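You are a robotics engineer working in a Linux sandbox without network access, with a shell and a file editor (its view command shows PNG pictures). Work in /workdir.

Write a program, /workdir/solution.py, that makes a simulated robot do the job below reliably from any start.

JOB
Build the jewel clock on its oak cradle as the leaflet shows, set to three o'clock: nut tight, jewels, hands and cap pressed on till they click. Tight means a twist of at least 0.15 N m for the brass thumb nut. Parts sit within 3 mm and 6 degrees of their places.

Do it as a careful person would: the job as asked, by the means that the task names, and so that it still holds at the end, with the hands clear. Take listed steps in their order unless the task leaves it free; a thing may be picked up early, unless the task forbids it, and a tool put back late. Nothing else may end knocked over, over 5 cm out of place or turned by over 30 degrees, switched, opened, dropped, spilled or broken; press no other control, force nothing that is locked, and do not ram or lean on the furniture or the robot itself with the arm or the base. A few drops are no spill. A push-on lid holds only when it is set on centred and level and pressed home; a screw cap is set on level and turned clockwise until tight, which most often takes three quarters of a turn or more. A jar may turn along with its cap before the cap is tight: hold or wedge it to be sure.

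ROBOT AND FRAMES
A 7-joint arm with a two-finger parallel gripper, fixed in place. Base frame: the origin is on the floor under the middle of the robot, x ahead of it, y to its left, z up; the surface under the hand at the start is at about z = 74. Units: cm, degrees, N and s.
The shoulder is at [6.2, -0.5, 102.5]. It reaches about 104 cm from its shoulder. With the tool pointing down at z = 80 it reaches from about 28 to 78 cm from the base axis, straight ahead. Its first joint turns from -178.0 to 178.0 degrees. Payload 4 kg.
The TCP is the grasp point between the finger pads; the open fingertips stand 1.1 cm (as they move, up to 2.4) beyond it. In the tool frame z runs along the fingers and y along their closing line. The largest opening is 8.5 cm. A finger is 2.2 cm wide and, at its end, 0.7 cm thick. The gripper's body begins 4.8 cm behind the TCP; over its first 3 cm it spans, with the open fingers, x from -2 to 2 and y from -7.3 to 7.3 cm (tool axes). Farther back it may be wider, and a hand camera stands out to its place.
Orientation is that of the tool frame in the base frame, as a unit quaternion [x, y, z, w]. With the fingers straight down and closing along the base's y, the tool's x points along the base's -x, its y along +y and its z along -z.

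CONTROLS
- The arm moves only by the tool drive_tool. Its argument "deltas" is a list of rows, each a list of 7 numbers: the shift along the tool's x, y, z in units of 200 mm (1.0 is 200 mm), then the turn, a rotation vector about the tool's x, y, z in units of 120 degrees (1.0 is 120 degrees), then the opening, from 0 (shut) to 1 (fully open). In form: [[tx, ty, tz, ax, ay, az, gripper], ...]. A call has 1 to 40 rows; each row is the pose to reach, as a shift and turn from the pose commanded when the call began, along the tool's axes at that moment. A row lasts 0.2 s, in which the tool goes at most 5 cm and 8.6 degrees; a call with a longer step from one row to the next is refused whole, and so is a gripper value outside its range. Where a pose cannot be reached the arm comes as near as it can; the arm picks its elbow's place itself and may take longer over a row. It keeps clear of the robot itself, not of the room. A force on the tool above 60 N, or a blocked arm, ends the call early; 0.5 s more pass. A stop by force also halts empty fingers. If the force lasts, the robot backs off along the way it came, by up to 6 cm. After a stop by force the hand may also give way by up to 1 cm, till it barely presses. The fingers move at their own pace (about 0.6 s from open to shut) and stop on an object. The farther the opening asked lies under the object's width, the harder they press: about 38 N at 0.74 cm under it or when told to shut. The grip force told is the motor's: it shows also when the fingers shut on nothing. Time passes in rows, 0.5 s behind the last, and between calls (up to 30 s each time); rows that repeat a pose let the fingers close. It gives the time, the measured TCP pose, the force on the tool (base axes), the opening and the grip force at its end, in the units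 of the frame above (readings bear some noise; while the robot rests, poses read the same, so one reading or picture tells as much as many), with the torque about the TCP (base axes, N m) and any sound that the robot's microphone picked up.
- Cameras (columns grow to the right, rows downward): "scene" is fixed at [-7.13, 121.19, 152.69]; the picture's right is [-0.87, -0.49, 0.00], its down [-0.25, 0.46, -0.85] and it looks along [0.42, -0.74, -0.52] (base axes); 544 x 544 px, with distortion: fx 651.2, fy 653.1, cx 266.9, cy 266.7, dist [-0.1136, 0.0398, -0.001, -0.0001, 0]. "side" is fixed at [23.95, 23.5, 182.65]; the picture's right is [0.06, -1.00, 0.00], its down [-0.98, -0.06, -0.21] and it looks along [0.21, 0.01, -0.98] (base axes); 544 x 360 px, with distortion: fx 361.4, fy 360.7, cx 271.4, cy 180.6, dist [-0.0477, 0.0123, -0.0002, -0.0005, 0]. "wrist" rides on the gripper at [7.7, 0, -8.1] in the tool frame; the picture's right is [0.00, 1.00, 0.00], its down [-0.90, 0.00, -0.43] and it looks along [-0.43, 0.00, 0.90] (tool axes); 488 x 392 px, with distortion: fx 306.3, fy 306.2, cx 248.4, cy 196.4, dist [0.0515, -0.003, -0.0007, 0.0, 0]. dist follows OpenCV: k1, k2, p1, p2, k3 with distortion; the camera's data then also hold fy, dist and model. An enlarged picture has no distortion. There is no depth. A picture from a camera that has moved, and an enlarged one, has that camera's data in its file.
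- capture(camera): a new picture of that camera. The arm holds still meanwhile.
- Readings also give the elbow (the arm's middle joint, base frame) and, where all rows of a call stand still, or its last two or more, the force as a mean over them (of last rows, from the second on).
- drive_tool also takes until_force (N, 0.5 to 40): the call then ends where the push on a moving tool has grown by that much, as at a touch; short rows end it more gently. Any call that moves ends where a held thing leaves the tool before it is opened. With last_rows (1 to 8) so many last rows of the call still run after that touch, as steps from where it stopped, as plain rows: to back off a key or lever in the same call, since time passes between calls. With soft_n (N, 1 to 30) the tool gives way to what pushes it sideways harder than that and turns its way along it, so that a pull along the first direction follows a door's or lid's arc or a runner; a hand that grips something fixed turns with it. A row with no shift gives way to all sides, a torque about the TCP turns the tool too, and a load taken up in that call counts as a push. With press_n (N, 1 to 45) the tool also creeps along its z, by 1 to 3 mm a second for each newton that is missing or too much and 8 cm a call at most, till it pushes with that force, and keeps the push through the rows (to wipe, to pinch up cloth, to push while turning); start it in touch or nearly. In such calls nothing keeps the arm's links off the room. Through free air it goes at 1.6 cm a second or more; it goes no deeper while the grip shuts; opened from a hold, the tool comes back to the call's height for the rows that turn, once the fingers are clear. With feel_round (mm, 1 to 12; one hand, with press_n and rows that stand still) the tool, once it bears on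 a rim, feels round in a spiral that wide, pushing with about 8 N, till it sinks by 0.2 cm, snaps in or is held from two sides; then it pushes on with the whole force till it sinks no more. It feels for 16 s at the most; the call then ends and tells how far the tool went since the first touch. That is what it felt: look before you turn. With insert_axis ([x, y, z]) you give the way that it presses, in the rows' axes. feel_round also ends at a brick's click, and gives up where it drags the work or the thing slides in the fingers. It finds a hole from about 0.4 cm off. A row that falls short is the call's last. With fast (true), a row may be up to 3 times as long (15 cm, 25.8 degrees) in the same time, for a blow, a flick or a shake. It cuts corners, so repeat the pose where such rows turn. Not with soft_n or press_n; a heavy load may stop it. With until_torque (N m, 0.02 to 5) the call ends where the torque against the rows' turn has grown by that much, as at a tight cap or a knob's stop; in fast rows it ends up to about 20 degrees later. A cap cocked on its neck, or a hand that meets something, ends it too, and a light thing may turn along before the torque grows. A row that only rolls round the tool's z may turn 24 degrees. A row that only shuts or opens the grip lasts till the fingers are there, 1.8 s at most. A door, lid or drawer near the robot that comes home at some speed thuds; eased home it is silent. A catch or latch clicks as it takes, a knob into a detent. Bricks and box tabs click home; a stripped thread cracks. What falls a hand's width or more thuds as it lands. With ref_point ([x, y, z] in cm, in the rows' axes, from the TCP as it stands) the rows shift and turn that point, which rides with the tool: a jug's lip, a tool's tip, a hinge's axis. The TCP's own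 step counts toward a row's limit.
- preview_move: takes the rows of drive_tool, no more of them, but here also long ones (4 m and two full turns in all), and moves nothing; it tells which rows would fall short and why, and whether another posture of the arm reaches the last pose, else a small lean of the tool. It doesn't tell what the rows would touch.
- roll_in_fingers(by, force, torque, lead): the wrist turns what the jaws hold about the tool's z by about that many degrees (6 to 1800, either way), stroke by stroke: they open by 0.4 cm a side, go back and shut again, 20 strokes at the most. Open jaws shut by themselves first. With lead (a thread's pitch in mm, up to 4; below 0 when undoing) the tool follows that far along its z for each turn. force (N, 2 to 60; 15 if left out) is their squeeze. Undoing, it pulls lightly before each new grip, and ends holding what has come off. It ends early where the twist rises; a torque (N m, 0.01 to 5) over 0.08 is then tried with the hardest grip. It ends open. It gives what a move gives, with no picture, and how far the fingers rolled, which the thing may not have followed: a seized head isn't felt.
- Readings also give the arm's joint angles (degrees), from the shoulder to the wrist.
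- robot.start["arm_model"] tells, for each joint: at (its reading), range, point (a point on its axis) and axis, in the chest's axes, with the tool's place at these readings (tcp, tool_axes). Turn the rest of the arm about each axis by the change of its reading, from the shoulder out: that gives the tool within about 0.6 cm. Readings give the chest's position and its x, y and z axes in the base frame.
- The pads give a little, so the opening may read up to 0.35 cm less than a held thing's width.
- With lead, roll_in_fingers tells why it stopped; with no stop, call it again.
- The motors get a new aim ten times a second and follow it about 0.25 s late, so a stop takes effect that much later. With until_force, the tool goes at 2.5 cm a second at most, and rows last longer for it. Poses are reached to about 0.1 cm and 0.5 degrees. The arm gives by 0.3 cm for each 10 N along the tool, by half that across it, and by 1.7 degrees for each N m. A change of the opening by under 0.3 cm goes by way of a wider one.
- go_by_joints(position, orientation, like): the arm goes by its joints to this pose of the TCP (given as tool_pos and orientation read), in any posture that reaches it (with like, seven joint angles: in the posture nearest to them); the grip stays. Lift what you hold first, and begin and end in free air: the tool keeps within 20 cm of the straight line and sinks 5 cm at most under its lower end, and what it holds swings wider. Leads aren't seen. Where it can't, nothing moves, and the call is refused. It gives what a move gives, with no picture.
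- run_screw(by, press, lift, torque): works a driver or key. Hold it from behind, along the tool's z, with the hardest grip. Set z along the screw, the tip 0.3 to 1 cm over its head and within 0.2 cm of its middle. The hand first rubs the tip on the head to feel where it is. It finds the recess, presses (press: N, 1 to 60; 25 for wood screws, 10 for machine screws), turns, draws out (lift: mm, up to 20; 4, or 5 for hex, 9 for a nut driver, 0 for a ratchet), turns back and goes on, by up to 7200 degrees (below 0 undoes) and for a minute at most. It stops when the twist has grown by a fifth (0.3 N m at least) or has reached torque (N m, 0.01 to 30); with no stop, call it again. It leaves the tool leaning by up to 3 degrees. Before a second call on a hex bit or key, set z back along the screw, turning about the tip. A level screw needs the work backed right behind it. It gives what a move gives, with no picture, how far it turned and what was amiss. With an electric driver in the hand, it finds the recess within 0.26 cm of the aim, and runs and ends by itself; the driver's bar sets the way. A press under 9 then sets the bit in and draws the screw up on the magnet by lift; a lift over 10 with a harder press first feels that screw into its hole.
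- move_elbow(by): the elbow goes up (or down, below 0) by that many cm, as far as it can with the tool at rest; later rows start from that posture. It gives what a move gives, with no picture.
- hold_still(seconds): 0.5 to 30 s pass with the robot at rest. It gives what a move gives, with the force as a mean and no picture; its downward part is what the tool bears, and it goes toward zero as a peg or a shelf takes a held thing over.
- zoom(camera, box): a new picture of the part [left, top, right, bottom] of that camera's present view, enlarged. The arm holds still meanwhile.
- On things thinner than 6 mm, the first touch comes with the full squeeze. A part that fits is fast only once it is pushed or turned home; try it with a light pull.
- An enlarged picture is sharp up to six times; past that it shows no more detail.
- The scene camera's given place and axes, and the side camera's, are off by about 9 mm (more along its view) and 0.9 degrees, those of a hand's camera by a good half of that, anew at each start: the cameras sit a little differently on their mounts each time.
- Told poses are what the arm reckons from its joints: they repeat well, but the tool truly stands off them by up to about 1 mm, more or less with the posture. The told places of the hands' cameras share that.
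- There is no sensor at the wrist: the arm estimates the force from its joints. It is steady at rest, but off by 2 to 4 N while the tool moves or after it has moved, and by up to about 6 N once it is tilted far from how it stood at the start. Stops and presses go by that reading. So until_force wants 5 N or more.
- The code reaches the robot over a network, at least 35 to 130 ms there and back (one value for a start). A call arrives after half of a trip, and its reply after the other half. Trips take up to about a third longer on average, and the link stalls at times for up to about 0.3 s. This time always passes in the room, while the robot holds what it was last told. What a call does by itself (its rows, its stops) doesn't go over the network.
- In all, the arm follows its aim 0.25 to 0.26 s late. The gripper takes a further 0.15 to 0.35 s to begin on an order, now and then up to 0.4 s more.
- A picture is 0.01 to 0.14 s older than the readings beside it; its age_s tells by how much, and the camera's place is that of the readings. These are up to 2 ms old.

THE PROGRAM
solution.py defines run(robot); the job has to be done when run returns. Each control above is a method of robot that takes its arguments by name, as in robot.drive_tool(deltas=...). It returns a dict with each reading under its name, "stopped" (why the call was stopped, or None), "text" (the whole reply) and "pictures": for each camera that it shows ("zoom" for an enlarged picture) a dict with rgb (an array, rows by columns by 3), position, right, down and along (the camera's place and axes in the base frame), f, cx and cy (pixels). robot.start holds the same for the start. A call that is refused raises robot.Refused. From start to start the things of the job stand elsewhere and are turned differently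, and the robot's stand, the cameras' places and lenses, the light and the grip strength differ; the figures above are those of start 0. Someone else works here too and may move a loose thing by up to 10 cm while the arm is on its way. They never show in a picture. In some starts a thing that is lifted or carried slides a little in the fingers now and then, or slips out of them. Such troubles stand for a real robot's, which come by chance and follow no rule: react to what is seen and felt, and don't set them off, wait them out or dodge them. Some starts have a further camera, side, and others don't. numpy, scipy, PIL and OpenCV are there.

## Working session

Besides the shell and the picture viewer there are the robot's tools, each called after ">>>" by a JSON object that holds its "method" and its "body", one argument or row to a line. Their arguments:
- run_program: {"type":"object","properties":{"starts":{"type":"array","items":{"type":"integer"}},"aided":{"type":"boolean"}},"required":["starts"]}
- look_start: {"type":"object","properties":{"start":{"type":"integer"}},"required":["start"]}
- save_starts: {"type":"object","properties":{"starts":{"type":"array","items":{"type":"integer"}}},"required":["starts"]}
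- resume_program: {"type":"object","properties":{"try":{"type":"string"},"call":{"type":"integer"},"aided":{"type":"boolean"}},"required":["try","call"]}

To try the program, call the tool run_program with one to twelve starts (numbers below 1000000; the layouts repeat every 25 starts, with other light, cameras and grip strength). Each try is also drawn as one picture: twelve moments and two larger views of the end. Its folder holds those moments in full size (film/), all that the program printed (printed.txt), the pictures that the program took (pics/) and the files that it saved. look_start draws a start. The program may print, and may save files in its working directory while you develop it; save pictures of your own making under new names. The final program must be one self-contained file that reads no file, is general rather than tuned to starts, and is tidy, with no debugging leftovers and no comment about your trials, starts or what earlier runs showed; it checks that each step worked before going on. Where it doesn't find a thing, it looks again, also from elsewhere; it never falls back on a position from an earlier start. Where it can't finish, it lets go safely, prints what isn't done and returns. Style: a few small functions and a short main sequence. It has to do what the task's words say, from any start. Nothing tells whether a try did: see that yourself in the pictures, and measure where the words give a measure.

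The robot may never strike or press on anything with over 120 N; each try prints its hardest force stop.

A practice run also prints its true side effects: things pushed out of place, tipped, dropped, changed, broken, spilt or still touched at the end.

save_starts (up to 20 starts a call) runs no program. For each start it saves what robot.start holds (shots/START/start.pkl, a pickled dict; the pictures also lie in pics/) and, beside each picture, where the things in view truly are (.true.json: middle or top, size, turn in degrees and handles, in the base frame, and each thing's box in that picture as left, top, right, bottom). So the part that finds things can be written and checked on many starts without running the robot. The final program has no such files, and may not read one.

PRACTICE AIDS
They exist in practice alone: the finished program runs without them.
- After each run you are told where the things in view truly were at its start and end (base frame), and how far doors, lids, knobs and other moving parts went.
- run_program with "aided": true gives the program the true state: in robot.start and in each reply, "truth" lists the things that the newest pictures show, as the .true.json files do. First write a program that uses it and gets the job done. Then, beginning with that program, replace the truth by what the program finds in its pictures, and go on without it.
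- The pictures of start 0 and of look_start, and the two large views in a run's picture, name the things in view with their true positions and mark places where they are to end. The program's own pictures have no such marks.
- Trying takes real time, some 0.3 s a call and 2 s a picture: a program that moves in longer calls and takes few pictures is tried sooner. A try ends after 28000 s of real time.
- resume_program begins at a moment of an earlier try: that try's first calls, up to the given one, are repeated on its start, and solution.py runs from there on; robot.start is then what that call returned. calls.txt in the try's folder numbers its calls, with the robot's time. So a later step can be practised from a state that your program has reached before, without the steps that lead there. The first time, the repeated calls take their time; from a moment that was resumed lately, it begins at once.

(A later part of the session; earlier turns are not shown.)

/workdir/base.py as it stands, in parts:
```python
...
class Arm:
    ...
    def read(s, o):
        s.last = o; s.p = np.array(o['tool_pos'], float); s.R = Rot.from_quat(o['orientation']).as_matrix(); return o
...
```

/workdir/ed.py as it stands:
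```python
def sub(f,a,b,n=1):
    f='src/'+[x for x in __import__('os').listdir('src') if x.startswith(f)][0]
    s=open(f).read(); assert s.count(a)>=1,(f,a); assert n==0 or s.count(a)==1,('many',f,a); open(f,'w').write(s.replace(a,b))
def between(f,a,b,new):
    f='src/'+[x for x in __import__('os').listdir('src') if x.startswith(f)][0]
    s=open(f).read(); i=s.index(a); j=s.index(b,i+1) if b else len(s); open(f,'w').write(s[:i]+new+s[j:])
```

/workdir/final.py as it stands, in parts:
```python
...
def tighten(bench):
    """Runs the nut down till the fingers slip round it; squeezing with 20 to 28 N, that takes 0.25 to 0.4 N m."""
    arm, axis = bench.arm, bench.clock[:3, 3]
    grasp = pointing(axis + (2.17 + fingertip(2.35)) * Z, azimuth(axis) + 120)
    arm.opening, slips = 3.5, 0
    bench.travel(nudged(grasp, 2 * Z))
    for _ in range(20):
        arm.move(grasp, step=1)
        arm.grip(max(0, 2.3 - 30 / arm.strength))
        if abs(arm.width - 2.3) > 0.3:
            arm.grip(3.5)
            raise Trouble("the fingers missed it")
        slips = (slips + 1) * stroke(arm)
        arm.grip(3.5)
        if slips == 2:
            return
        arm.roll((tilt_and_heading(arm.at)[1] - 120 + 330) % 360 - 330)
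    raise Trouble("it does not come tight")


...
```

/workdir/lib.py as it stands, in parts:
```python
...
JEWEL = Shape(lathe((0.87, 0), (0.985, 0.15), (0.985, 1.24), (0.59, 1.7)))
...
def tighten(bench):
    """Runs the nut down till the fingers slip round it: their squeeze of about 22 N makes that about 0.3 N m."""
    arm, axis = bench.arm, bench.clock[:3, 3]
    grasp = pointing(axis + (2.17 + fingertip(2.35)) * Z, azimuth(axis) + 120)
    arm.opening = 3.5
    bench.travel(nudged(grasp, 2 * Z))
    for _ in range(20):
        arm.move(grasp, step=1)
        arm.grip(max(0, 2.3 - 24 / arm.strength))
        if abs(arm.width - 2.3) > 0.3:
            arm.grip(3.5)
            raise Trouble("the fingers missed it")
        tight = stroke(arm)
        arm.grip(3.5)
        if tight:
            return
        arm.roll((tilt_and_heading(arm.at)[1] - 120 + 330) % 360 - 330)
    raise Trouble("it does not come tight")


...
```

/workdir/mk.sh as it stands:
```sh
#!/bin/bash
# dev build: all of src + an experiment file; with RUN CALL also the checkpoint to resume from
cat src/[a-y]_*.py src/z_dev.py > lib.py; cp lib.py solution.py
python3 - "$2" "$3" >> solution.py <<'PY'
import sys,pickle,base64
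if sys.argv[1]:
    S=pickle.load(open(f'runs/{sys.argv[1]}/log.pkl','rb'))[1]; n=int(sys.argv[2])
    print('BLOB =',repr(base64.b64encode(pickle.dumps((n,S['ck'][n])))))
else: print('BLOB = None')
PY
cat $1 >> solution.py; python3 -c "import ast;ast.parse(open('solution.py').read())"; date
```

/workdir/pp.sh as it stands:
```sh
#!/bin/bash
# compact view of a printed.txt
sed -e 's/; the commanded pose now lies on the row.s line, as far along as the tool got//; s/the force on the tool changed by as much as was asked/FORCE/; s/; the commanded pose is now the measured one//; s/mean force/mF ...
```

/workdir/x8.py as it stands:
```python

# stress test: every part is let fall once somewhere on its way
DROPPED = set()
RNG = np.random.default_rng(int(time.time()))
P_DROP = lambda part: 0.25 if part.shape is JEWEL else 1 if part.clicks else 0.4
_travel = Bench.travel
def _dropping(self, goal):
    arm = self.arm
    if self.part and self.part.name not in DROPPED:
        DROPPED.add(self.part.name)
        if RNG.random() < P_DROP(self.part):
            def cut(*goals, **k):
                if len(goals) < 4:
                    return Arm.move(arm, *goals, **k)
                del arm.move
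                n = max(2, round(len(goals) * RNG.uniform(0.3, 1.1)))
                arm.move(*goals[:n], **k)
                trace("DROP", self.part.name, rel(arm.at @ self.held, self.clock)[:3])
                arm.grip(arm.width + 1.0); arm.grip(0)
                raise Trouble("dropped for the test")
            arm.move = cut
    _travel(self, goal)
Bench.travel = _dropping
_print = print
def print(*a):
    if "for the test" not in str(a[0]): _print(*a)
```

>>> {"method": "run_program", "body": {
  "starts": [31,28,32,35]
}}

```text
start 31: the program ran to its end; ended at 525 s after 411 calls; force stops 0; side effects: none; picture: runs/032_start31/film.png
truly, at the start (base frame, cm): black clock movement middle [37.6, 21.6, 78.4], turned -83.0 degrees; red rubber ring middle [43.0, 54.0, 76.1], turned -90.0 degrees; cream clock face middle [61.5, 60.2, 75.7], turned -101.0 degrees; silver washer middle [43.0, 60.0, 76.1], turned -90.0 degrees; brass thumb nut middle [36.9, 53.6, 74.4], turned 0.0 degrees; red jewel middle [34.9, 11.0, 74.8], turned -138.0 degrees; orange jewel middle [56.4, 8.3, 75.7], turned -95.0 degrees; yellow jewel middle [61.7, -14.3, 74.8], turned 101.0 degrees; green jewel middle [65.6, -7.6, 75.7], turned 147.0 degrees; blue jewel middle [52.6, 17.3, 75.7], turned -51.0 degrees; purple jewel middle [35.9, 3.4, 74.8], turned -21.0 degrees; red jewel middle [41.7, 32.5, 75.7], turned -81.0 degrees; orange jewel middle [70.1, 21.0, 75.7], turned -147.0 degrees; yellow jewel middle [68.7, 11.7, 75.7], turned 21.0 degrees; green jewel middle [57.3, 42.3, 75.7], turned 138.0 degrees; blue jewel middle [35.9, 32.3, 74.8], turned 150.0 degrees
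truly, at the end (base frame, cm): black clock movement middle [55.2, 29.5, 79.2], turned -91.0 degrees; red rubber ring middle [54.3, 29.5, 77.3], turned -126.0 degrees; cream clock face middle [55.3, 29.5, 78.3], turned -90.0 degrees; silver washer middle [54.4, 29.6, 79.3], turned -114.0 degrees; brass thumb nut middle [54.3, 29.5, 79.9], turned 2.0 degrees; red jewel middle [34.9, 11.0, 74.8], turned -138.0 degrees; orange jewel middle [56.4, 8.3, 75.7], turned -95.0 degrees; yellow jewel middle [61.7, -14.3, 74.8], turned 101.0 degrees; green jewel middle [65.6, -7.6, 75.7], turned 147.0 degrees; blue jewel middle [52.6, 17.3, 75.7], turned -51.0 degrees; purple jewel middle [35.9, 3.4, 74.8], turned -21.0 degrees; red jewel middle [61.5, 29.5, 78.9], turned -120.0 degrees; orange jewel middle [70.1, 21.0, 75.7], turned -147.0 degrees; yellow jewel middle [68.7, 11.7, 75.7], turned 21.0 degrees; green jewel middle [57.3, 42.3, 75.7], turned 138.0 degrees; blue jewel middle [35.9, 32.3, 74.8], turned 150.0 degrees
Not done: orange jewel at 1, yellow jewel at 2, green jewel at 3, blue jewel at 4, purple jewel at 5, red jewel at 6, orange jewel at 7, yellow jewel at 8, green jewel at 9, blue jewel at 10, purple jewel at 11, hour hand, minute hand, cap

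start 28: the program ran to its end; ended at 503 s after 385 calls; force stops 0; side effects: none; picture: runs/032_start28/film.png
truly, at the start (base frame, cm): black clock movement middle [47.3, 40.3, 78.5], turned -117.0 degrees; red rubber ring middle [48.0, 49.0, 76.1], turned -90.0 degrees; cream clock face middle [64.4, 53.0, 75.7], turned -90.0 degrees; silver washer middle [48.0, 55.0, 76.1], turned -90.0 degrees; brass thumb nut middle [51.6, 52.5, 75.3], turned 154.0 degrees; red jewel middle [68.9, 10.2, 75.7], turned -120.0 degrees; orange jewel middle [72.8, 0.0, 75.7], turned -174.0 degrees; yellow jewel middle [42.3, -8.0, 74.8], turned 27.0 degrees; green jewel middle [72.8, 4.5, 75.7], turned -172.0 degrees; blue jewel middle [53.5, -4.3, 75.7], turned 47.0 degrees; purple jewel middle [63.6, 9.9, 75.7], turned 156.0 degrees; red jewel middle [40.8, 29.6, 74.8], turned 67.0 degrees; orange jewel middle [40.6, 12.1, 74.8], turned 136.0 degrees; yellow jewel middle [52.8, 2.4, 75.7], turned 114.0 degrees; green jewel middle [68.8, 4.2, 75.7], turned -172.0 degrees; blue jewel middle [63.4, 1.0, 75.7], turned -71.0 degrees
truly, at the end (base frame, cm): black clock movement middle [60.5, 24.4, 79.2], turned -91.0 degrees; red rubber ring middle [59.7, 24.4, 77.3], turned -105.0 degrees; cream clock face middle [60.5, 24.4, 78.3], turned -90.0 degrees; silver washer middle [59.6, 24.4, 79.3], turned -105.0 degrees; brass thumb nut middle [59.7, 24.5, 79.9], turned 113.0 degrees; red jewel middle [66.7, 24.4, 78.9], turned -120.0 degrees; orange jewel middle [72.8, 0.0, 75.7], turned -174.0 degrees; yellow jewel middle [42.3, -8.0, 74.8], turned 27.0 degrees; green jewel middle [72.8, 4.5, 75.7], turned -172.0 degrees; blue jewel middle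 [53.5, -4.3, 75.7], turned 47.0 degrees; purple jewel middle [63.6, 9.9, 75.7], turned 156.0 degrees; red jewel middle [40.8, 29.6, 74.8], turned 67.0 degrees; orange jewel middle [40.6, 12.1, 74.8], turned 136.0 degrees; yellow jewel middle [52.8, 2.4, 75.7], turned 114.0 degrees; green jewel middle [68.8, 4.2, 75.7], turned -172.0 degrees; blue jewel middle [63.4, 1.0, 75.7], turned -71.0 degrees
Not done: orange jewel at 1, yellow jewel at 2, green jewel at 3, blue jewel at 4, purple jewel at 5, red jewel at 6, orange jewel at 7, yellow jewel at 8, green jewel at 9, blue jewel at 10, purple jewel at 11, hour hand, minute hand, cap

start 32: the program ran to its end; ended at 520 s after 369 calls; force stops 0; side effects: none; picture: runs/032_start32/film.png
truly, at the start (base frame, cm): black clock movement middle [32.8, 34.9, 78.5], turned 132.0 degrees; red rubber ring middle [24.0, 50.9, 76.1], turned -45.0 degrees; cream clock face middle [32.8, 65.3, 75.7], turned -45.0 degrees; silver washer middle [19.8, 55.2, 76.1], turned -45.0 degrees; brass thumb nut middle [36.1, 51.2, 75.3], turned -125.0 degrees; red jewel middle [73.9, 14.8, 75.7], turned -72.0 degrees; orange jewel middle [68.2, 24.3, 75.7], turned 41.0 degrees; yellow jewel middle [78.2, 27.3, 75.7], turned 74.0 degrees; green jewel middle [49.8, 14.4, 74.8], turned 145.0 degrees; blue jewel middle [61.3, 28.4, 75.7], turned -179.0 degrees; purple jewel middle [47.3, 25.2, 75.7], turned 15.0 degrees; red jewel middle [58.0, 14.3, 75.7], turned -98.0 degrees; orange jewel middle [76.2, 9.1, 75.0], turned 56.0 degrees; yellow jewel middle [56.9, 21.3, 75.7], turned -178.0 degrees; green jewel middle [63.9, 8.6, 75.7], turned -90.0 degrees; blue jewel middle [38.5, 31.3, 75.7], turned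 -177.0 degrees
truly, at the end (base frame, cm): black clock movement middle [50.0, 42.2, 79.2], turned -47.0 degrees; red rubber ring middle [49.5, 41.6, 77.3], turned -69.0 degrees; cream clock face middle [50.1, 42.2, 78.3], turned -45.0 degrees; silver washer middle [49.4, 41.6, 79.3], turned -60.0 degrees; brass thumb nut middle [49.4, 41.6, 79.9], turned -171.0 degrees; red jewel middle [54.5, 46.6, 78.9], turned -38.0 degrees; orange jewel middle [68.2, 24.3, 75.7], turned 41.0 degrees; yellow jewel middle [78.2, 27.3, 75.7], turned 74.0 degrees; green jewel middle [49.8, 14.4, 74.8], turned 145.0 degrees; blue jewel middle [61.3, 28.4, 75.7], turned -179.0 degrees; purple jewel middle [47.3, 25.2, 75.7], turned 15.0 degrees; red jewel middle [58.0, 14.3, 75.7], turned -98.0 degrees; orange jewel middle [76.2, 9.1, 75.0], turned 56.0 degrees; yellow jewel middle [56.9, 21.3, 75.7], turned -179.0 degrees; green jewel middle [63.9, 8.6, 75.7], turned -90.0 degrees; blue jewel middle [38.5, 31.3, 75.7], turned -177.0 degrees
Not done: orange jewel at 1, yellow jewel at 2, green jewel at 3, blue jewel at 4, purple jewel at 5, red jewel at 6, orange jewel at 7, yellow jewel at 8, green jewel at 9, blue jewel at 10, purple jewel at 11, hour hand, minute hand, cap

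start 35: the program ran to its end; ended at 499 s after 380 calls; force stops 0; side effects: none; picture: runs/032_start35/film.png
truly, at the start (base frame, cm): black clock movement middle [25.0, 46.8, 78.5], turned 89.0 degrees; red rubber ring middle [20.5, 54.4, 76.1], turned -45.0 degrees; cream clock face middle [31.0, 69.7, 75.7], turned 60.0 degrees; silver washer middle [16.3, 58.7, 76.1], turned -45.0 degrees; brass thumb nut middle [6.0, 73.4, 74.4], turned 101.0 degrees; red jewel middle [39.0, 31.7, 75.7], turned 145.0 degrees; orange jewel middle [42.1, 59.6, 75.7], turned 107.0 degrees; yellow jewel middle [31.0, 40.8, 75.7], turned 98.0 degrees; green jewel middle [62.3, 43.2, 75.7], turned 168.0 degrees; blue jewel middle [53.7, 15.5, 75.7], turned -169.0 degrees; purple jewel middle [55.9, 24.3, 75.7], turned 158.0 degrees; red jewel middle [51.1, 32.5, 75.7], turned -27.0 degrees; orange jewel middle [65.0, 33.7, 75.7], turned 2.0 degrees; yellow jewel middle [81.7, 28.1, 75.7], turned 56.0 degrees; green jewel middle [33.2, 50.1, 75.7], turned -143.0 degrees; blue jewel middle [66.1, 9.1, 75.7], turned -31.0 degrees
truly, at the end (base frame, cm): black clock movement middle [46.7, 45.8, 79.2], turned -46.0 degrees; red rubber ring middle [46.1, 45.3, 77.3], turned -67.0 degrees; cream clock face middle [46.7, 45.9, 78.3], turned -45.0 degrees; silver washer middle [46.1, 45.3, 79.3], turned -69.0 degrees; brass thumb nut middle [46.1, 45.3, 79.9], turned 32.0 degrees; red jewel middle [51.1, 50.3, 78.9], turned 143.0 degrees; orange jewel middle [42.1, 59.6, 75.7], turned 107.0 degrees; yellow jewel middle [31.0, 40.8, 75.7], turned 98.0 degrees; green jewel middle [62.3, 43.2, 75.7], turned 168.0 degrees; blue jewel middle [53.7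, 15.5, 75.7], turned -169.0 degrees; purple jewel middle [55.9, 24.3, 75.7], turned 158.0 degrees; red jewel middle [51.1, 32.5, 75.7], turned -27.0 degrees; orange jewel middle [65.0, 33.7, 75.7], turned 2.0 degrees; yellow jewel middle [81.7, 28.1, 75.7], turned 56.0 degrees; green jewel middle [33.2, 50.1, 75.7], turned -143.0 degrees; blue jewel middle [66.1, 9.1, 75.7], turned -31.0 degrees
Not done: orange jewel at 1, yellow jewel at 2, green jewel at 3, blue jewel at 4, purple jewel at 5, red jewel at 6, orange jewel at 7, yellow jewel at 8, green jewel at 9, blue jewel at 10, purple jewel at 11, hour hand, minute hand, cap
```

```bash
cd /workdir; for s in 31 28 32 35; do echo == $s; ./pp.sh 032_start$s zzz 170 | grep -E "stroke|tight|tq|seated nut|TROUBLE|clock " | tail -9; done
```

```text
== 31
[332] tq [0.05 0.29 0.16 0.17 0.06 0.15 0.17 0.05 0.09 0.13 0.18 0.04 0.14]
[347] stroke [2.32 2.24 2.24 2.24 2.24 2.24 2.24 2.24 2.24 2.24 2.24 2.24 2.24 2.24] 22.5 0.13
[349] tq [0.16 0.25 0.11 0.38 -0.02 0.17 0.11 0.09 0.16 0.06 0.01 -0.03 0.13]
[364] stroke [2.32 2.21 2.21 2.21 2.21 2.21 2.21 2.21 2.21 2.21 2.21 2.21 2.21 2.21] 19.1 0.18
[366] tq [0.16 0.01 0.07 0.01 0.09 0.2 0.04 0.11 0.11 0.16 0.25 0.04 0.18]
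[380] tight [2.32 2.21 2.21 2.21 2.21 2.21 2.21 2.21 2.24 2.24 2.32 2.41 2.24] 18.6 0.07
[387] clock 0.72 [-0.02 0.04 0 0 0.01 -0.22]
[392] seated nut 0.7 [-0.06 -0.02 0.08 0.2 -0.61 5.07]
[392] tq [0.07 0.06 0.05 0.19 0.25 0.15 0.06 0.23 0.3 0.29 0.08 0.07]
== 28
[315] tq [-0.11 -0.12 -0.13 -0.11 -0.13 -0.14 -0.19 -0.05 -0.08 -0.14 -0.05 -0.1 -0.12]
[330] stroke [2.32 2.19 2.19 2.19 2.19 2.19 2.19 2.19 2.19 2.19 2.19 2.19 2.19 2.19] 18.5 0.0
[332] tq [0.01 -0.03 -0.02 -0.13 0 -0.1 0.05 -0.03 -0.03 -0.14 -0.01 -0.11 0]
[347] stroke [2.32 2.19 2.19 2.19 2.19 2.19 2.19 2.19 2.24 2.24 2.24 2.35 2.35 2.24] 19.0 0.17
[349] tq [-0.04 0.07 0.02 0.02 -0.21 -0.09 0.1 -0.02 0.17 0.1 0.11 0.03 0.17]
[355] tight [2.27 2.32 2.4 2.19 2.4] 24.8 0.26
[360] clock 0.69 [0.03 0.01 0 0.01 0 -0.44]
[365] seated nut 0.74 [0.03 0.03 0.06 0.16 -0.63 -5.03]
[365] tq [0.18 0.03 -0.02 0.26]
== 32
[298] tq [-0.01 0.05 0.05 0.14 0.03 0.03 -0.09 0.06 0.1 0.07 0.11 0.08 -0.06]
[313] stroke [2.31 2.21 2.21 2.21 2.21 2.21 2.21 2.21 2.21 2.21 2.21 2.21 2.21 2.21] 21.8 0.02
[315] tq [0.13 0.09 0.04 0.03 0.17 0.09 0.04 -0.05 0.04 0.06 0.08 0.09 0.02]
[330] stroke [2.31 2.21 2.21 2.21 2.21 2.21 2.21 2.21 2.21 2.21 2.21 2.24 2.28 2.35] 36.0 0.14
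[332] tq [-0.01 0.07 0.09 0.01 -0.04 0.14 0.07 0.11 0.07 0.13 0.2 0.38 0.14]
[339] tight [2.31 2.41 2.24 2.35 2.35 2.24] 21.7 0.27
[344] clock 0.75 [-0.11 -0.01 0 0. 0 -0.31]
[349] seated nut 0.72 [0.05 0.05 0.15 -0.11 -0.6 -3.61]
[349] tq [0.17 0.04 0.24 -0.05 0.27]
== 35
[305] tq [-0.09 -0.02 -0.04 -0.19 -0.1 -0.13 -0.13 0 -0.02 -0.14 0.06 -0.11 -0.18]
[320] stroke [2.32 2.32 2.23 2.23 2.23 2.23 2.23 2.21 2.21 2.21 2.21 2.21 2.21 2.21] 20.1 -0.09
[322] tq [-0.06 -0.09 -0.1 -0.13 -0.04 -0.14 -0.2 -0.06 -0.18 -0.01 -0.15 -0.08 -0.09]
[337] stroke [2.32 2.21 2.21 2.21 2.21 2.21 2.21 2.21 2.21 2.21 2.23 2.23 2.37 2.37] 22.3 -0.02
[339] tq [-0.07 -0.23 -0.13 -0.03 -0.11 -0.02 -0.17 -0.13 -0.18 -0.07 0.15 0.13 -0.02]
[346] tight [2.39 2.28 2.37 2.37 2.23 2.39] 23.6 -0.1
[351] clock 0.73 [0.06 0.01 0 0. 0 -0.37]
[356] seated nut 0.74 [-0.04 -0.03 0.07 -0.05 -0.73 4.3]
[356] tq [-0.12 -0.11 0.02 0.05 -0.1]
```

```bash
cd /workdir; python3 - <<'E'
from ed import *
sub('j_','2.3 - 24 / arm.strength','2.3 - 30 / arm.strength')
sub('j_','their squeeze of about 22 N makes that about 0.3 N m.','squeezing with about 25 N, that takes about 0.3 N m.')
s=open('x8.py').read().replace("0.25 if part.shape is JEWEL else 1 if part.clicks else 0.4","0.08 if part.shape is JEWEL else 1 if part.clicks else 0.1")
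open('x8b.py','w').write(s)
E
./mk.sh x8b.py
```

```text
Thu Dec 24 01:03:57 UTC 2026
```

>>> {"method": "run_program", "body": {
  "starts": [51,54,33,36,56,25]
}}

```text
start 51: the program ran to its end; ended at 1064 s after 690 calls; force stops 0; side effects: none; picture: runs/033_start51/film.png
truly, at the start (base frame, cm): black clock movement middle [22.6, 40.2, 78.5], turned 161.0 degrees; red rubber ring middle [20.5, 47.4, 76.1], turned -45.0 degrees; cream clock face middle [29.3, 61.8, 75.7], turned -45.0 degrees; silver washer middle [16.3, 51.6, 76.1], turned -45.0 degrees; brass thumb nut middle [8.9, 68.2, 74.4], turned -174.0 degrees; red jewel middle [71.6, 13.8, 75.7], turned 167.0 degrees; orange jewel middle [64.3, 26.0, 75.7], turned 63.0 degrees; yellow jewel middle [32.6, 32.7, 75.7], turned -85.0 degrees; green jewel middle [54.2, 16.3, 75.7], turned 130.0 degrees; blue jewel middle [68.2, 18.5, 75.7], turned -157.0 degrees; purple jewel middle [65.5, 36.1, 75.7], turned -172.0 degrees; red jewel middle [77.2, 22.1, 75.7], turned 16.0 degrees; orange jewel middle [64.9, 6.2, 75.7], turned 17.0 degrees; yellow jewel middle [60.7, 23.1, 75.7], turned -60.0 degrees; green jewel middle [59.2, 47.0, 75.7], turned -40.0 degrees; blue jewel middle [47.7, 11.4, 75.0], turned -48.0 degrees
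truly, at the end (base frame, cm): black clock movement middle [46.7, 38.8, 79.2], turned -46.0 degrees; red rubber ring middle [46.1, 38.2, 77.3], turned -69.0 degrees; cream clock face middle [46.8, 38.8, 78.3], turned -46.0 degrees; silver washer middle [46.1, 38.2, 79.3], turned -71.0 degrees; brass thumb nut middle [46.1, 38.2, 79.9], turned 126.0 degrees; red jewel middle [71.6, 13.8, 75.7], turned 167.0 degrees; orange jewel middle [64.3, 26.0, 75.7], turned 63.0 degrees; yellow jewel middle [32.6, 32.7, 75.7], turned -85.0 degrees; green jewel middle [54.2, 16.3, 75.7], turned 130.0 degrees; blue jewel middle [68.2, 18.5, 75.7], turned -157.0 degrees; purple jewel middle [65.5, 36.1, 75.7], turned -172.0 degrees; red jewel middle [31.8, 43.6, 75.9], turned -30.0 degrees; orange jewel middle [64.9, 6.2, 75.7], turned 17.0 degrees; yellow jewel middle [60.7, 23.1, 75.7], turned -60.0 degrees; green jewel middle [59.2, 47.0, 75.7], turned -40.0 degrees; blue jewel middle [47.7, 11.4, 75.0], turned -48.0 degrees
red jewel at 12: it slipped out of the fingers
Stopped: the red jewel at 12 could not be fitted
Not done: red jewel at 12, orange jewel at 1, yellow jewel at 2, green jewel at 3, blue jewel at 4, purple jewel at 5, red jewel at 6, orange jewel at 7, yellow jewel at 8, green jewel at 9, blue jewel at 10, purple jewel at 11, hour hand, minute hand, cap

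start 54: the program ran to its end; ended at 1620 s after 967 calls; force stops 0; side effects: none; picture: runs/033_start54/film.png
truly, at the start (base frame, cm): black clock movement middle [2.8, 67.3, 78.3], turned -137.0 degrees; red rubber ring middle [13.4, 54.4, 76.1], turned -45.0 degrees; cream clock face middle [22.2, 68.9, 75.7], turned -45.0 degrees; silver washer middle [9.2, 58.7, 76.1], turned -45.0 degrees; brass thumb nut middle [-1.7, 73.5, 74.4], turned -159.0 degrees; red jewel middle [32.9, 24.6, 74.8], turned -118.0 degrees; orange jewel middle [56.1, 6.2, 75.7], turned -147.0 degrees; yellow jewel middle [69.7, 27.4, 75.7], turned 126.0 degrees; green jewel middle [61.7, 27.2, 75.7], turned -4.0 degrees; blue jewel middle [41.6, 25.7, 75.7], turned -28.0 degrees; purple jewel middle [50.9, 9.1, 74.8], turned 61.0 degrees; red jewel middle [35.8, 30.0, 75.7], turned 78.0 degrees; orange jewel middle [57.8, 22.2, 75.7], turned -13.0 degrees; yellow jewel middle [66.8, 39.2, 75.7], turned 123.0 degrees; green jewel middle [51.3, 55.3, 75.7], turned -81.0 degrees; blue jewel middle [58.5, 9.6, 75.7], turned -105.0 degrees
truly, at the end (base frame, cm): black clock movement middle [39.5, 45.9, 79.2], turned -46.0 degrees; red rubber ring middle [38.9, 45.4, 77.3], turned -48.0 degrees; cream clock face middle [39.5, 45.9, 78.3], turned -45.0 degrees; silver washer middle [38.9, 45.3, 79.3], turned -75.0 degrees; brass thumb nut middle [38.9, 45.3, 79.9], turned 140.0 degrees; red jewel middle [33.9, 40.3, 78.9], turned -165.0 degrees; orange jewel middle [32.0, 43.5, 78.9], turned -59.0 degrees; yellow jewel middle [32.0, 47.1, 78.9], turned 155.0 degrees; green jewel middle [33.9, 50.3, 78.9], turned 30.0 degrees; blue jewel middle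 [40.7, 38.4, 78.9], turned -15.0 degrees; purple jewel middle [40.7, 52.2, 78.9], turned 15.0 degrees; red jewel middle [43.9, 50.3, 78.9], turned 90.0 degrees; orange jewel middle [45.8, 47.1, 78.9], turned 45.0 degrees; yellow jewel middle [45.8, 43.5, 78.9], turned 180.0 degrees; green jewel middle [43.9, 40.3, 78.9], turned -120.0 degrees; blue jewel middle [37.1, 52.2, 78.9], turned -57.0 degrees
Stopped: the minute hand could not be fitted
Not done: minute hand, cap

start 33: the program ran to its end; ended at 1024 s after 744 calls; force stops 0; side effects: none; picture: runs/033_start33/film.png
truly, at the start (base frame, cm): black clock movement middle [41.9, 19.9, 78.2], turned 134.0 degrees; red rubber ring middle [48.0, 29.0, 76.1], turned -90.0 degrees; cream clock face middle [66.1, 31.7, 75.7], turned -10.0 degrees; silver washer middle [48.0, 35.0, 76.1], turned -90.0 degrees; brass thumb nut middle [56.5, 55.5, 74.4], turned -149.0 degrees; red jewel middle [72.1, -27.7, 75.7], turned 76.0 degrees; orange jewel middle [56.3, 17.5, 75.7], turned -40.0 degrees; yellow jewel middle [45.6, -33.0, 75.7], turned -90.0 degrees; green jewel middle [74.5, -18.4, 75.7], turned 179.0 degrees; blue jewel middle [59.9, -8.9, 75.7], turned 39.0 degrees; purple jewel middle [39.5, 5.9, 74.8], turned -42.0 degrees; red jewel middle [48.2, -12.8, 75.7], turned 85.0 degrees; orange jewel middle [63.6, -31.8, 75.7], turned 79.0 degrees; yellow jewel middle [45.0, -25.8, 75.7], turned -119.0 degrees; green jewel middle [52.0, -16.8, 75.7], turned 27.0 degrees; blue jewel middle [45.9, 1.8, 75.7], turned 172.0 degrees
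truly, at the end (base frame, cm): black clock movement middle [60.4, 4.5, 79.2], turned -90.0 degrees; red rubber ring middle [59.5, 4.4, 77.3], turned -113.0 degrees; cream clock face middle [60.5, 4.5, 78.3], turned -90.0 degrees; silver washer middle [59.6, 4.5, 79.3], turned -138.0 degrees; brass thumb nut middle [59.6, 4.5, 79.9], turned -161.0 degrees; red jewel middle [52.5, 4.4, 78.9], turned 60.0 degrees; orange jewel middle [53.4, 8.0, 78.9], turned -15.0 degrees; yellow jewel middle [56.0, 10.6, 78.9], turned -28.0 degrees; green jewel middle [59.5, 11.6, 78.9], turned -120.0 degrees; blue jewel middle [56.1, -1.7, 78.9], turned 17.0 degrees; purple jewel middle [65.7, 8.1, 78.9], turned -105.0 degrees; red jewel middle [66.7, 4.5, 78.9], turned 105.0 degrees; orange jewel middle [65.8, 1.0, 78.9], turned 151.0 degrees; yellow jewel middle [63.2, -1.6, 78.9], turned -69.0 degrees; green jewel middle [59.7, -2.6, 78.9], turned 46.0 degrees; blue jewel middle [63.1, 10.7, 78.9], turned 180.0 degrees
minute hand: the fingers missed it
The clock is built and shows three o'clock.

start 36: the program ran to its end; ended at 1182 s after 793 calls; force stops 0; side effects: none; picture: runs/033_start36/film.png
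truly, at the start (base frame, cm): black clock movement middle [28.7, 30.7, 78.2], turned 44.0 degrees; red rubber ring middle [27.6, 40.3, 76.1], turned -45.0 degrees; cream clock face middle [36.3, 54.7, 75.7], turned -45.0 degrees; silver washer middle [23.3, 44.5, 76.1], turned -45.0 degrees; brass thumb nut middle [35.9, 28.6, 75.3], turned -121.0 degrees; red jewel middle [74.3, 12.7, 75.7], turned -165.0 degrees; orange jewel middle [59.4, 7.2, 75.7], turned -132.0 degrees; yellow jewel middle [35.0, 21.4, 74.8], turned -38.0 degrees; green jewel middle [41.6, 14.8, 74.8], turned 121.0 degrees; blue jewel middle [85.3, 7.6, 75.7], turned -108.0 degrees; purple jewel middle [52.2, 47.4, 75.7], turned -40.0 degrees; red jewel middle [66.4, 38.4, 75.7], turned 10.0 degrees; orange jewel middle [65.2, 18.5, 75.7], turned -118.0 degrees; yellow jewel middle [67.5, 7.3, 75.7], turned -164.0 degrees; green jewel middle [61.9, 0.1, 75.7], turned -122.0 degrees; blue jewel middle [49.3, 15.2, 75.7], turned -100.0 degrees
truly, at the end (base frame, cm): black clock movement middle [53.8, 31.8, 79.2], turned -47.0 degrees; red rubber ring middle [53.3, 31.2, 77.3], turned -79.0 degrees; cream clock face middle [53.9, 31.8, 78.3], turned -45.0 degrees; silver washer middle [53.2, 31.2, 79.3], turned -85.0 degrees; brass thumb nut middle [53.2, 31.2, 79.9], turned -171.0 degrees; red jewel middle [48.2, 26.2, 78.9], turned 179.0 degrees; orange jewel middle [46.4, 29.4, 78.9], turned -60.0 degrees; yellow jewel middle [46.4, 33.0, 78.9], turned -45.0 degrees; green jewel middle [58.2, 26.1, 78.9], turned 164.0 degrees; blue jewel middle [55.0, 24.3, 78.9], turned -76.0 degrees; purple jewel middle [51.4, 24.3, 78.9], turned -90.0 degrees; red jewel middle [58.3, 36.1, 78.9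], turned 15.0 degrees; orange jewel middle [60.1, 32.9, 78.9], turned -46.0 degrees; yellow jewel middle [60.1, 29.3, 78.9], turned -106.0 degrees; green jewel middle [48.2, 36.2, 78.9], turned -75.0 degrees; blue jewel middle [51.4, 38.0, 78.9], turned -75.0 degrees
The clock is built and shows three o'clock.

start 56: the program ran to its end; ended at 1409 s after 964 calls; force stops 14, the hardest at 72 N; side effects: none; picture: runs/033_start56/film.png
truly, at the start (base frame, cm): black clock movement middle [37.6, 21.6, 78.4], turned -83.0 degrees; red rubber ring middle [43.0, 54.0, 76.1], turned -90.0 degrees; cream clock face middle [61.5, 60.2, 75.7], turned -101.0 degrees; silver washer middle [43.0, 60.0, 76.1], turned -90.0 degrees; brass thumb nut middle [36.9, 53.6, 74.4], turned 0.0 degrees; red jewel middle [34.9, 11.0, 74.8], turned -138.0 degrees; orange jewel middle [56.4, 8.3, 75.7], turned -95.0 degrees; yellow jewel middle [61.7, -14.3, 74.8], turned 101.0 degrees; green jewel middle [65.6, -7.6, 75.7], turned 147.0 degrees; blue jewel middle [52.6, 17.3, 75.7], turned -51.0 degrees; purple jewel middle [35.9, 3.4, 74.8], turned -21.0 degrees; red jewel middle [41.7, 32.5, 75.7], turned -81.0 degrees; orange jewel middle [70.1, 21.0, 75.7], turned -147.0 degrees; yellow jewel middle [68.7, 11.7, 75.7], turned 21.0 degrees; green jewel middle [57.3, 42.3, 75.7], turned 138.0 degrees; blue jewel middle [35.9, 32.3, 74.8], turned 150.0 degrees
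truly, at the end (base frame, cm): black clock movement middle [55.3, 29.5, 79.2], turned -91.0 degrees; red rubber ring middle [54.5, 29.5, 77.3], turned -119.0 degrees; cream clock face middle [55.4, 29.5, 78.3], turned -90.0 degrees; silver washer middle [54.5, 29.5, 79.3], turned -122.0 degrees; brass thumb nut middle [54.5, 29.5, 79.9], turned -8.0 degrees; red jewel middle [47.4, 29.5, 78.9], turned 30.0 degrees; orange jewel middle [60.7, 26.0, 78.9], turned -61.0 degrees; yellow jewel middle [58.1, 23.4, 78.9], turned 90.0 degrees; green jewel middle [54.5, 36.6, 78.9], turned -180.0 degrees; blue jewel middle [51.0, 23.4, 78.9], turned -91.0 degrees; purple jewel middle [48.4, 26.0, 78.9], turned -31.0 degrees; red jewel middle [56.5, 5.6, 75.7], turned -101.0 degrees; orange jewel middle [48.4, 33.1, 78.9], turned -149.0 degrees; yellow jewel middle [51.0, 35.7, 78.9], turned 31.0 degrees; green jewel middle [54.5, 22.4, 78.9], turned 120.0 degrees; blue jewel middle [58.1, 35.7, 78.9], turned 93.0 degrees
ow the measured one)
minute hand: the arm was stopped (stopped in row 9: the force on the tool passed its limit at 61 N (the readings are from after the stop); the commanded pose is now the measured one)
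minute hand: the arm was stopped (stopped in row 8: the force on the tool passed its limit at 60 N (the readings are from after the stop); the commanded pose is now the measured one)
minute hand: the arm was stopped (stopped in row 9: the force on the tool passed its limit at 60 N (the readings are from after the stop); the commanded pose is now the measured one)
minute hand: the arm was stopped (stopped in row 9: the force on the tool passed its limit at 60 N (the readings are from after the stop); the commanded pose is now the measured one)
minute hand: the arm was stopped (stopped in row 9: the force on the tool passed its limit at 60 N (the readings are from after the stop); the commanded pose is now the measured one)
minute hand: the arm was stopped (stopped in row 9: the force on the tool passed its limit at 60 N (the readings are from after the stop); the commanded pose is now the measured one)
minute hand: the arm was stopped (stopped in row 9: the force on the tool passed its limit at 60 N (the readings are from after the stop); the commanded pose is now the measured one)
minute hand: the arm was stopped (stopped in row 9: the force on the tool passed its limit at 60 N (the readings are from after the stop); the commanded pose is now the measured one)
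minute hand: the arm was stopped (stopped in row 9: the force on the tool passed its limit at 60 N (the readings are from after the stop); the commanded pose is now the measured one)
minute hand: the arm was stopped (stopped in row 9: the force on the tool passed its limit at 60 N (the readings are from after the stop); the commanded pose is now the measured one)
minute hand: the arm was stopped (stopped in row 9: the force on the tool passed its limit at 60 N (the readings are from after the stop); the commanded pose is now the measured one)
minute hand: the arm was stopped (stopped in row 9: the force on the tool passed its limit at 60 N (the readings are from after the stop); the commanded pose is now the measured one)
minute hand: the arm was stopped (stopped in row 9: the force on the tool passed its limit at 60 N (the readings are from after the stop); the commanded pose is now the measured one)
Stopped: the minute hand could not be fitted
Not done: minute hand, cap, a click that was not heard

start 25: the program ran to its end; ended at 1225 s after 872 calls; force stops 0; side effects: none; picture: runs/033_start25/film.png
truly, at the start (base frame, cm): black clock movement middle [47.7, 58.7, 78.5], turned -95.0 degrees; red rubber ring middle [43.0, 44.0, 76.1], turned -90.0 degrees; cream clock face middle [62.9, 42.0, 75.7], turned 9.0 degrees; silver washer middle [43.0, 50.0, 76.1], turned -90.0 degrees; brass thumb nut middle [37.1, 55.9, 74.4], turned -55.0 degrees; red jewel middle [63.4, -15.9, 75.7], turned -130.0 degrees; orange jewel middle [47.7, -8.4, 75.7], turned -103.0 degrees; yellow jewel middle [37.0, 27.2, 74.8], turned -175.0 degrees; green jewel middle [69.9, -13.3, 75.7], turned -29.0 degrees; blue jewel middle [59.5, -15.9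, 75.7], turned 106.0 degrees; purple jewel middle [41.3, 28.2, 75.7], turned -153.0 degrees; red jewel middle [55.0, -17.2, 75.7], turned 173.0 degrees; orange jewel middle [48.3, 0.4, 75.7], turned -13.0 degrees; yellow jewel middle [35.7, 16.4, 74.8], turned 34.0 degrees; green jewel middle [35.5, 22.2, 74.8], turned -125.0 degrees; blue jewel middle [35.8, -1.5, 74.8], turned 3.0 degrees
truly, at the end (base frame, cm): black clock movement middle [55.4, 19.6, 79.2], turned -91.0 degrees; red rubber ring middle [54.5, 19.6, 77.3], turned -120.0 degrees; cream clock face middle [55.5, 19.6, 78.3], turned -90.0 degrees; silver washer middle [54.6, 19.6, 79.3], turned -137.0 degrees; brass thumb nut middle [54.6, 19.6, 79.9], turned -69.0 degrees; red jewel middle [61.7, 19.6, 78.9], turned -105.0 degrees; orange jewel middle [48.4, 23.1, 78.9], turned -44.0 degrees; yellow jewel middle [51.0, 25.7, 78.9], turned -150.0 degrees; green jewel middle [54.6, 12.5, 78.9], turned 1.0 degrees; blue jewel middle [58.1, 25.7, 78.9], turned 136.0 degrees; purple jewel middle [60.7, 23.1, 78.9], turned 118.0 degrees; red jewel middle [47.5, 19.5, 78.9], turned -103.0 degrees; orange jewel middle [60.8, 16.0, 78.9], turned 37.0 degrees; yellow jewel middle [58.2, 13.4, 78.9], turned 16.0 degrees; green jewel middle [54.6, 26.7, 78.9], turned 0.0 degrees; blue jewel middle [51.1, 13.4, 78.9], turned 14.0 degrees
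red jewel at 6: it has been moved
Stopped: the hour hand is nowhere to be seen
Not done: hour hand, minute hand, cap
```

```bash
cd /workdir; ./pp.sh 033_start51 zzz 150 | sed -n '/next red jewel at 12/,$p' | head -90
```

```text
[378] == next red jewel at 12 493.9 J3 30.3
[378] try 1.32 [11. -33.67 -1.9]
[382] recognise red jewel at 12 True 0.81 [10.74 -33.52 -2.48 0.13 0.3 1.23]
[382] colour red
[382] hold 1.77 0.78 [np.float64(327.7771139651246), 10] 10.0 -2.2
[385] above 0.74 [-0.03 0 0 0. 0 0.] [0 -0.01 -0.01 -0.07 -0.05 0.11]
[388] grip 1.99 30.2
[390] TROUBLE red jewel at 12 it slipped out of the fingers
[398] try 1.98 [12.33 -21. -1.9]
[402] recognise red jewel at 12 True 0.71 [12.03 -20.87 -0.86 179.6 -1.38 0.11]
[402] colour red
[407] recognise red jewel at 12 True 0.69 [12.02 -20.87 -0.88 179.99 -0.48 -0.6]
[407] colour red
[407] hold none
[407] hold 1.44 5.3 [np.float64(209.13720299179954), -125] 55.0 -12.03
[409] above 0.76 [0.04 0.03 0 0 0 -0.46] [0.05 -0.02 0.01 0.04 -0.09 -0.06]
[412] grip 1.99 31.2
[413] spot 2.77 -35.0 [-8.56 18.53 0.13] 0.0
[415] down F [-2.3, -1.4, 5.3] Tz 0.3 w 1.99 
[417] == turned red jewel at 12 564.8 J3 39.3
[417] try 3.14 [-10. 18. -1.9]
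[423] recognise red jewel at 12 True 0.62 [-8.88 17.29 -1.47 115.83 19.32 -112.77]
[423] colour red
[428] recognise red jewel at 12 True 0.56 [-8.89 17.28 -1.52 117.27 25.34 -116.96]
[428] colour red
[428] hold none
[428] hold 0.0 4.12 [np.float64(183.31411962480902), -90] 0.0 3.7
[430] above 0.67 [0 0.04 0.03 1.89 0.11 0] [0. -0.01 0.02 -0.13 0.11 0.05]
[433] grip 1.99 30.7
[434] spot 3.2 -0.0 [-6. 14. 0.44] 0.0
[436] down F [0.5, -1.5, 3.7] Tz 0.14 w 1.95 
[439] == turned red jewel at 12 603.7 J3 18.8
[439] try 3.14 [-6. 14. -1.9]
[443] recognise red jewel at 12 True 0.69 [-5.36 14.17 -1.55 117.71 7.08 -115.12]
[443] colour red
[448] recognise red jewel at 12 True 0.63 [-5.36 14.16 -1.53 -114.64 -42.66 121.66]
[448] colour red
[448] hold none
[448] hold 0.0 4.09 [np.float64(205.7071988390697), -90] -0.0 0.43
[450] above 0.65 [-0.01 0.02 0.04 0.44 0.21 0] [0.01 -0.01 -0.03 -0.02 -0.1 -0.12]
[453] grip 1.95 30.8
[454] spot 3.24 -0.0 [-6. 14. 0.44] 0.0
[456] down F [0.7, -0.2, 2.8] Tz 0.32 w 1.95 
[458] == turned red jewel at 12 638.6 J3 18.4
[458] try 3.14 [-6. 14. -1.9]
[462] recognise red jewel at 12 True 0.64 [-5.23 14.14 -1.49 121.14 20.59 -120.75]
[462] colour red
[467] recognise red jewel at 12 True 0.58 [-5.26 14.12 -1.57 119.11 20.2 -120.79]
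[467] colour red
[467] hold none
[467] hold 0.0 4.1 [np.float64(183.15999340862422), -90] -0.0 1.71
[469] above 0.65 [0 0.03 0.04 1.66 0.09 0] [0 -0.01 0.01 -0.13 -0.04 0.04]
[472] grip 1.95 30.6
[473] spot 3.24 0.0 [-6. 14. 0.44] 0.0
[475] down F [0.5, 0.0, 2.0] Tz 0.18 w 1.95 
[477] == turned red jewel at 12 673.5 J3 19.2
[477] try 3.14 [-6. 14. -1.9]
[481] recognise red jewel at 12 True 0.71 [-5.31 14.15 -1.49 118.05 9.64 -116.66]
[481] colour red
[486] recognise red jewel at 12 True 0.66 [-5.33 14.14 -1.56 120.75 22.21 -122.68]
[486] colour red
[486] hold none
[486] hold 0.0 4.09 [np.float64(185.8725588747608), -90] -0.0 0.53
[488] above 0.67 [0 0.02 0.01 0.57 0.06 0] [0.02 0 0.01 -0.08 -0.08 -0.07]
[491] grip 1.99 30.4
[492] spot 3.24 0.0 [-6. 14. 0.44] 0.0
[494] down F [0.4, 0.0, 0.4] Tz 0.13 w 1.99 
[496] == turned red jewel at 12 708.4 J3 19.5
[496] try 3.14 [-6. 14. -1.9]
[500] recognise red jewel at 12 True 0.67 [-5.3 14.41 -1.51 115.19 1.12 -111.17]
[500] colour red
[505] recognise red jewel at 12 True 0.66 [-5.31 14.41 -1.55 120.67 21.01 -121.29]
[505] colour red
[505] hold none
[505] hold 0.0 4.09 [np.float64(184.47226206112262), -90] -0.0 0.61
[507] above 0.62 [0 0.04 0.04 0.59 0.05 0] [0.01 -0.03 0 0.07 0.05 0.08]
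[510] grip 1.99 30.7
[511] spot 3.24 -0.0 [-6. 14. 0.44] 0.0
[513] down F [0.7, -0.9, 1.5] Tz 0.12 w 1.99 
[515] == turned red jewel at 12 743.5 J3 19.6
[515] try 3.14 [-6. 14. -1.9]
[519] recognise red jewel at 12 True 0.64 [-5.19 13.95 -1.48 119.56 12.76 -117.34]
[519] colour red
[526] recognise red jewel at 12 True 0.64 [-5.21 13.94 -1.55 120.51 15.62 -119.6]
[526] colour red
[526] hold none
[526] hold 0.0 4.09 [np.float64(180.63010982778945), -90] -0.0 0.09
[528] above 0.6 [0 0.01 0.02 0.49 0.01 0] [0.02 -0.02 0 -0.07 0.02 -0.07]
[531] grip 1.95 30.9
[532] spot 3.24 -0.0 [-6. 14. 0.45] 0.0
```

```bash
cd /workdir; ./pp.sh 033_start54 zzz 150 | sed -n '/next hour hand/,$p' | head -120
```

```text
[584] == next hour hand 807.1 J3 16.5
[584] try 1.46 [-6.83 -39.83 -1.9]
[588] hub 0.52 [0.54 0.51]
[588] recognise hour hand False 0.65 [-4.9 -40. -3.52 86.87 -3.75 5.51]
[593] hub 0.61 [0.26 0.25 0.21 0.25]
[593] recognise hour hand False 0.61 [-6.34 -41.13 -2.7 -90.77 -0.59 11.]
[598] try 1.47 [4.83 -21.33 -1.9]
[602] hub 0.79 [0.52 0.29]
[602] recognise hour hand True 0.85 [5.34 -21.02 -2.54 -2.18 0.45 75.28]
[602] hold 0.56 1.23 [22.5, 0] -0.0 108.42
[604] above 0.75 [0.04 0 0 0 0. -0.15] [0. 0.04 0 -0.11 0.04 -0.02]
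[607] grip 1.49 21.9
[609] DROP hour hand [1.71 -7. 6.13]
[611] TROUBLE hour hand dropped for the test
[622] clock 0.76 [-0.03 0.02 0 0 0.01 -0.26]
[626] seated hour hand 0.39 [-0.34 0.15 -1. 0.14 0.13 49.73]
[626] try 1.69 [2.5 -12.5 -1.9]
[630] hub 0.82 [0.52 0.39]
[630] recognise hour hand True 0.89 [2.38 -12.43 -2.57 0.07 2.05 146.16]
[630] hold 0.56 1.66 [-22.5, 0] 0.0 127.38
[632] above 0.76 [0.04 0 0 0 0. 0.22] [0.01 0.04 0 0.03 -0.03 -0.02]
[635] grip 1.49 22.1
[640] in hand 0.63 [-0.02 -0.03 0 1.24 -1.22 0] 1.49
[640] mark 0.73 [-0.03 -0.02 0 0 0 -0.01]
[642] in F [-1.1, -0.6, 4.4] Tz -0.08 w 1.49 heard: snap
[642] gap -0.04 [0.08 0]
[644] let go F [-0.9, -1.1, -0.6] Tz -0.1 w 2.33 
[649] seated hour hand 0.79 [0.01 -0.02 -0.03 0.24 0.27 -0.24]
[649] runout [-0.06 0.02 0]
[649] == next minute hand 928.7 J3 5.9
[649] try 1.41 [-6.5 -40. -1.9]
[653] hub 0.64 [0.32 0.41]
[653] recognise minute hand True 0.65 [-4.92 -40.13 -3.99 77.7 -7.99 9.52]
[658] hub 0.67 [0.27 0.28 0.23 0.24]
[658] recognise minute hand True 0.68 [-6.34 -41.13 -2.68 -90.54 -0.8 11.1]
[658] hold none
[658] hold 1.82 5.88 [np.float64(263.4189664905741), -35] 55.0 -50.51
[660] above 0.75 [0.02 0 0.05 0.12 1.08 0] [-0.01 0.03 -0.02 -0.02 -0.09 0]
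[663] grip 1.61 22.0
[664] spot 0.18 55.0 [-6.94 -16.86 0.25] -41.11
[665] DROP minute hand [-5.76 -18.42 2.31]
[667] TROUBLE minute hand dropped for the test
[674] try 1.63 [-6.83 -16.33 -1.9]
[680] hub 0.83 [0.5 0.33]
[680] recognise minute hand True 0.86 [-6.95 -16.32 -1.69 174.77 37.44 0.56]
[687] hub 0.81 [0.5 0.33 0.51 0.28]
[687] recognise minute hand True 0.85 [-6.96 -16.31 -1.71 174.51 37.54 0.17]
[687] hold none
[687] hold 0.56 8.24 [np.float64(204.30368415881043), -180] 0.0 8.84
[689] above 0.81 [-0.02 0 0. 0 0 0.06] [-0.02 0.03 -0.01 -0.04 0.09 -0.03]
[692] grip 1.49 21.5
[693] spot 1.44 -0.0 [-8. -32. -0.04] 0.0
[695] down F [-1.7, -1.7, 1.4] Tz -0.11 w 1.49 
[697] == turned minute hand 1035.0 J3 -0.5
[697] try 3.14 [-8. -32. -1.9]
[701] hub 0.7 [0.78 0.25]
[701] recognise minute hand True 0.82 [-7.87 -31.99 -1.65 -177.96 4.18 11.56]
[706] hub 0.74 [0.79 0.25 0.4 0.27]
[706] recognise minute hand True 0.83 [-7.85 -31.99 -1.64 -178.86 4.06 11.08]
[706] hold none
[706] hold 0.66 8.38 [np.float64(184.79007535574442), -180] -7.13 18.68
[708] above 0.76 [0.02 0 0 0.06 0 0.48] [-0.02 -0.01 0.01 0.04 0.03 -0.03]
[711] grip 1.61 21.5
[712] spot 1.67 0.0 [-8.22 -31.89 -0.04] 0.0
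[714] down F [-0.8, -1.9, 0.5] Tz -0.07 w 1.61 
[716] == turned minute hand 1077.7 J3 -0.5
[716] try 3.14 [-8. -32. -1.9]
[720] hub 0.75 [0.54 0.26]
[720] recognise minute hand True 0.85 [-8.04 -31.97 -1.69 176.39 -33.58 -0.37]
[725] hub 0.78 [0.55 0.26 0.5 0.26]
[725] recognise minute hand True 0.87 [-8.04 -31.97 -1.69 176.22 -33.51 -0.26]
[725] hold none
[725] hold 0.56 8.21 [np.float64(188.45958919477079), -180] 0.0 -3.87
[727] above 0.8 [-0.02 0.01 0 0 0 0.04] [-0.01 0.03 0.01 0.11 -0.03 0.04]
[730] grip 1.61 21.7
[731] spot 1.67 -0.0 [-8. -32. -0.04] 0.0
[733] down F [-0.2, 0.0, 2.7] Tz -0.08 w 1.61 
[735] == turned minute hand 1121.2 J3 0.2
[735] try 3.14 [-8. -32. -1.9]
[739] hub 0.75 [0.55 0.26]
[739] recognise minute hand True 0.85 [-7.92 -31.97 -1.69 176.64 -28.33 -0.55]
[744] hub 0.78 [0.55 0.26 0.49 0.25]
[744] recognise minute hand True 0.87 [-7.92 -31.97 -1.69 176.96 -28.31 -0.32]
[744] hold none
[744] hold 0.56 8.21 [np.float64(191.8150692793788), -180] 0.0 -3.93
[746] above 0.79 [-0.02 0.01 0 0 0 0.06] [-0.01 0.02 0 -0.06 -0.08 0.04]
[749] grip 1.55 21.5
[750] spot 1.67 -0.0 [-8. -32. -0.04] 0.0
[752] down F [-1.3, -2.2, 2.2] Tz 0.02 w 1.55 
[754] == turned minute hand 1163.7 J3 -0.2
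[754] try 3.14 [-8. -32. -1.9]
[758] hub 0.74 [0.56 0.26]
[758] recognise minute hand True 0.85 [-8.02 -31.93 -1.77 177.41 -21.69 -0.64]
[763] hub 0.76 [0.56 0.25 0.49 0.24]
[763] recognise minute hand True 0.85 [-7.99 -31.96 -1.7 177.77 -21.58 -0.42]
[763] hold none
[763] hold 0.56 8.21 [np.float64(196.12678510526771), -180] 0.0 -3.91
[765] above 0.79 [0 -0.01 0 0 0 0.1] [-0.04 0 -0.01 0.01 -0.14 0]
[768] grip 1.52 21.8
[769] spot 1.67 -0.0 [-8. -32. -0.04] 0.0
[771] down F [-1.3, -0.6, 2.5] Tz -0.06 w 1.52 
[773] == turned minute hand 1206.5 J3 -0.4
[773] try 3.14 [-8. -32. -1.9]
[777] hub 0.74 [0.54 0.27]
[777] recognise minute hand True 0.85 [-7.94 -31.97 -1.72 177.69 -15.7 -0.51]
[782] hub 0.78 [0.55 0.27 0.5 0.25]
[782] recognise minute hand True 0.86 [-7.94 -31.97 -1.69 178.08 -15.62 -0.16]
[782] hold none
[782] hold 0.56 8.21 [np.float64(199.92346331392574), -180] 0.0 -3.92
[784] above 0.81 [0.01 -0.01 0 0 0 0.02] [-0.01 0 0 0.09 0.07 -0.12]
[787] grip 1.49 21.9
[788] spot 1.67 -0.0 [-8. -32. -0.04] 0.0
[790] down F [-1.3, -0.2, 1.8] Tz -0.03 w 1.49 
[792] == turned minute hand 1247.3 J3 -0.8
[792] try 3.14 [-8. -32. -1.9]
[796] hub 0.73 [0.55 0.25]
[796] recognise minute hand True 0.83 [-7.93 -31.96 -1.74 177.88 -9.12 -0.44]
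[801] hub 0.77 [0.55 0.25 0.49 0.25]
[801] recognise minute hand True 0.85 [-7.92 -31.96 -1.71 178.32 -9.05 -0.12]
[801] hold none
```

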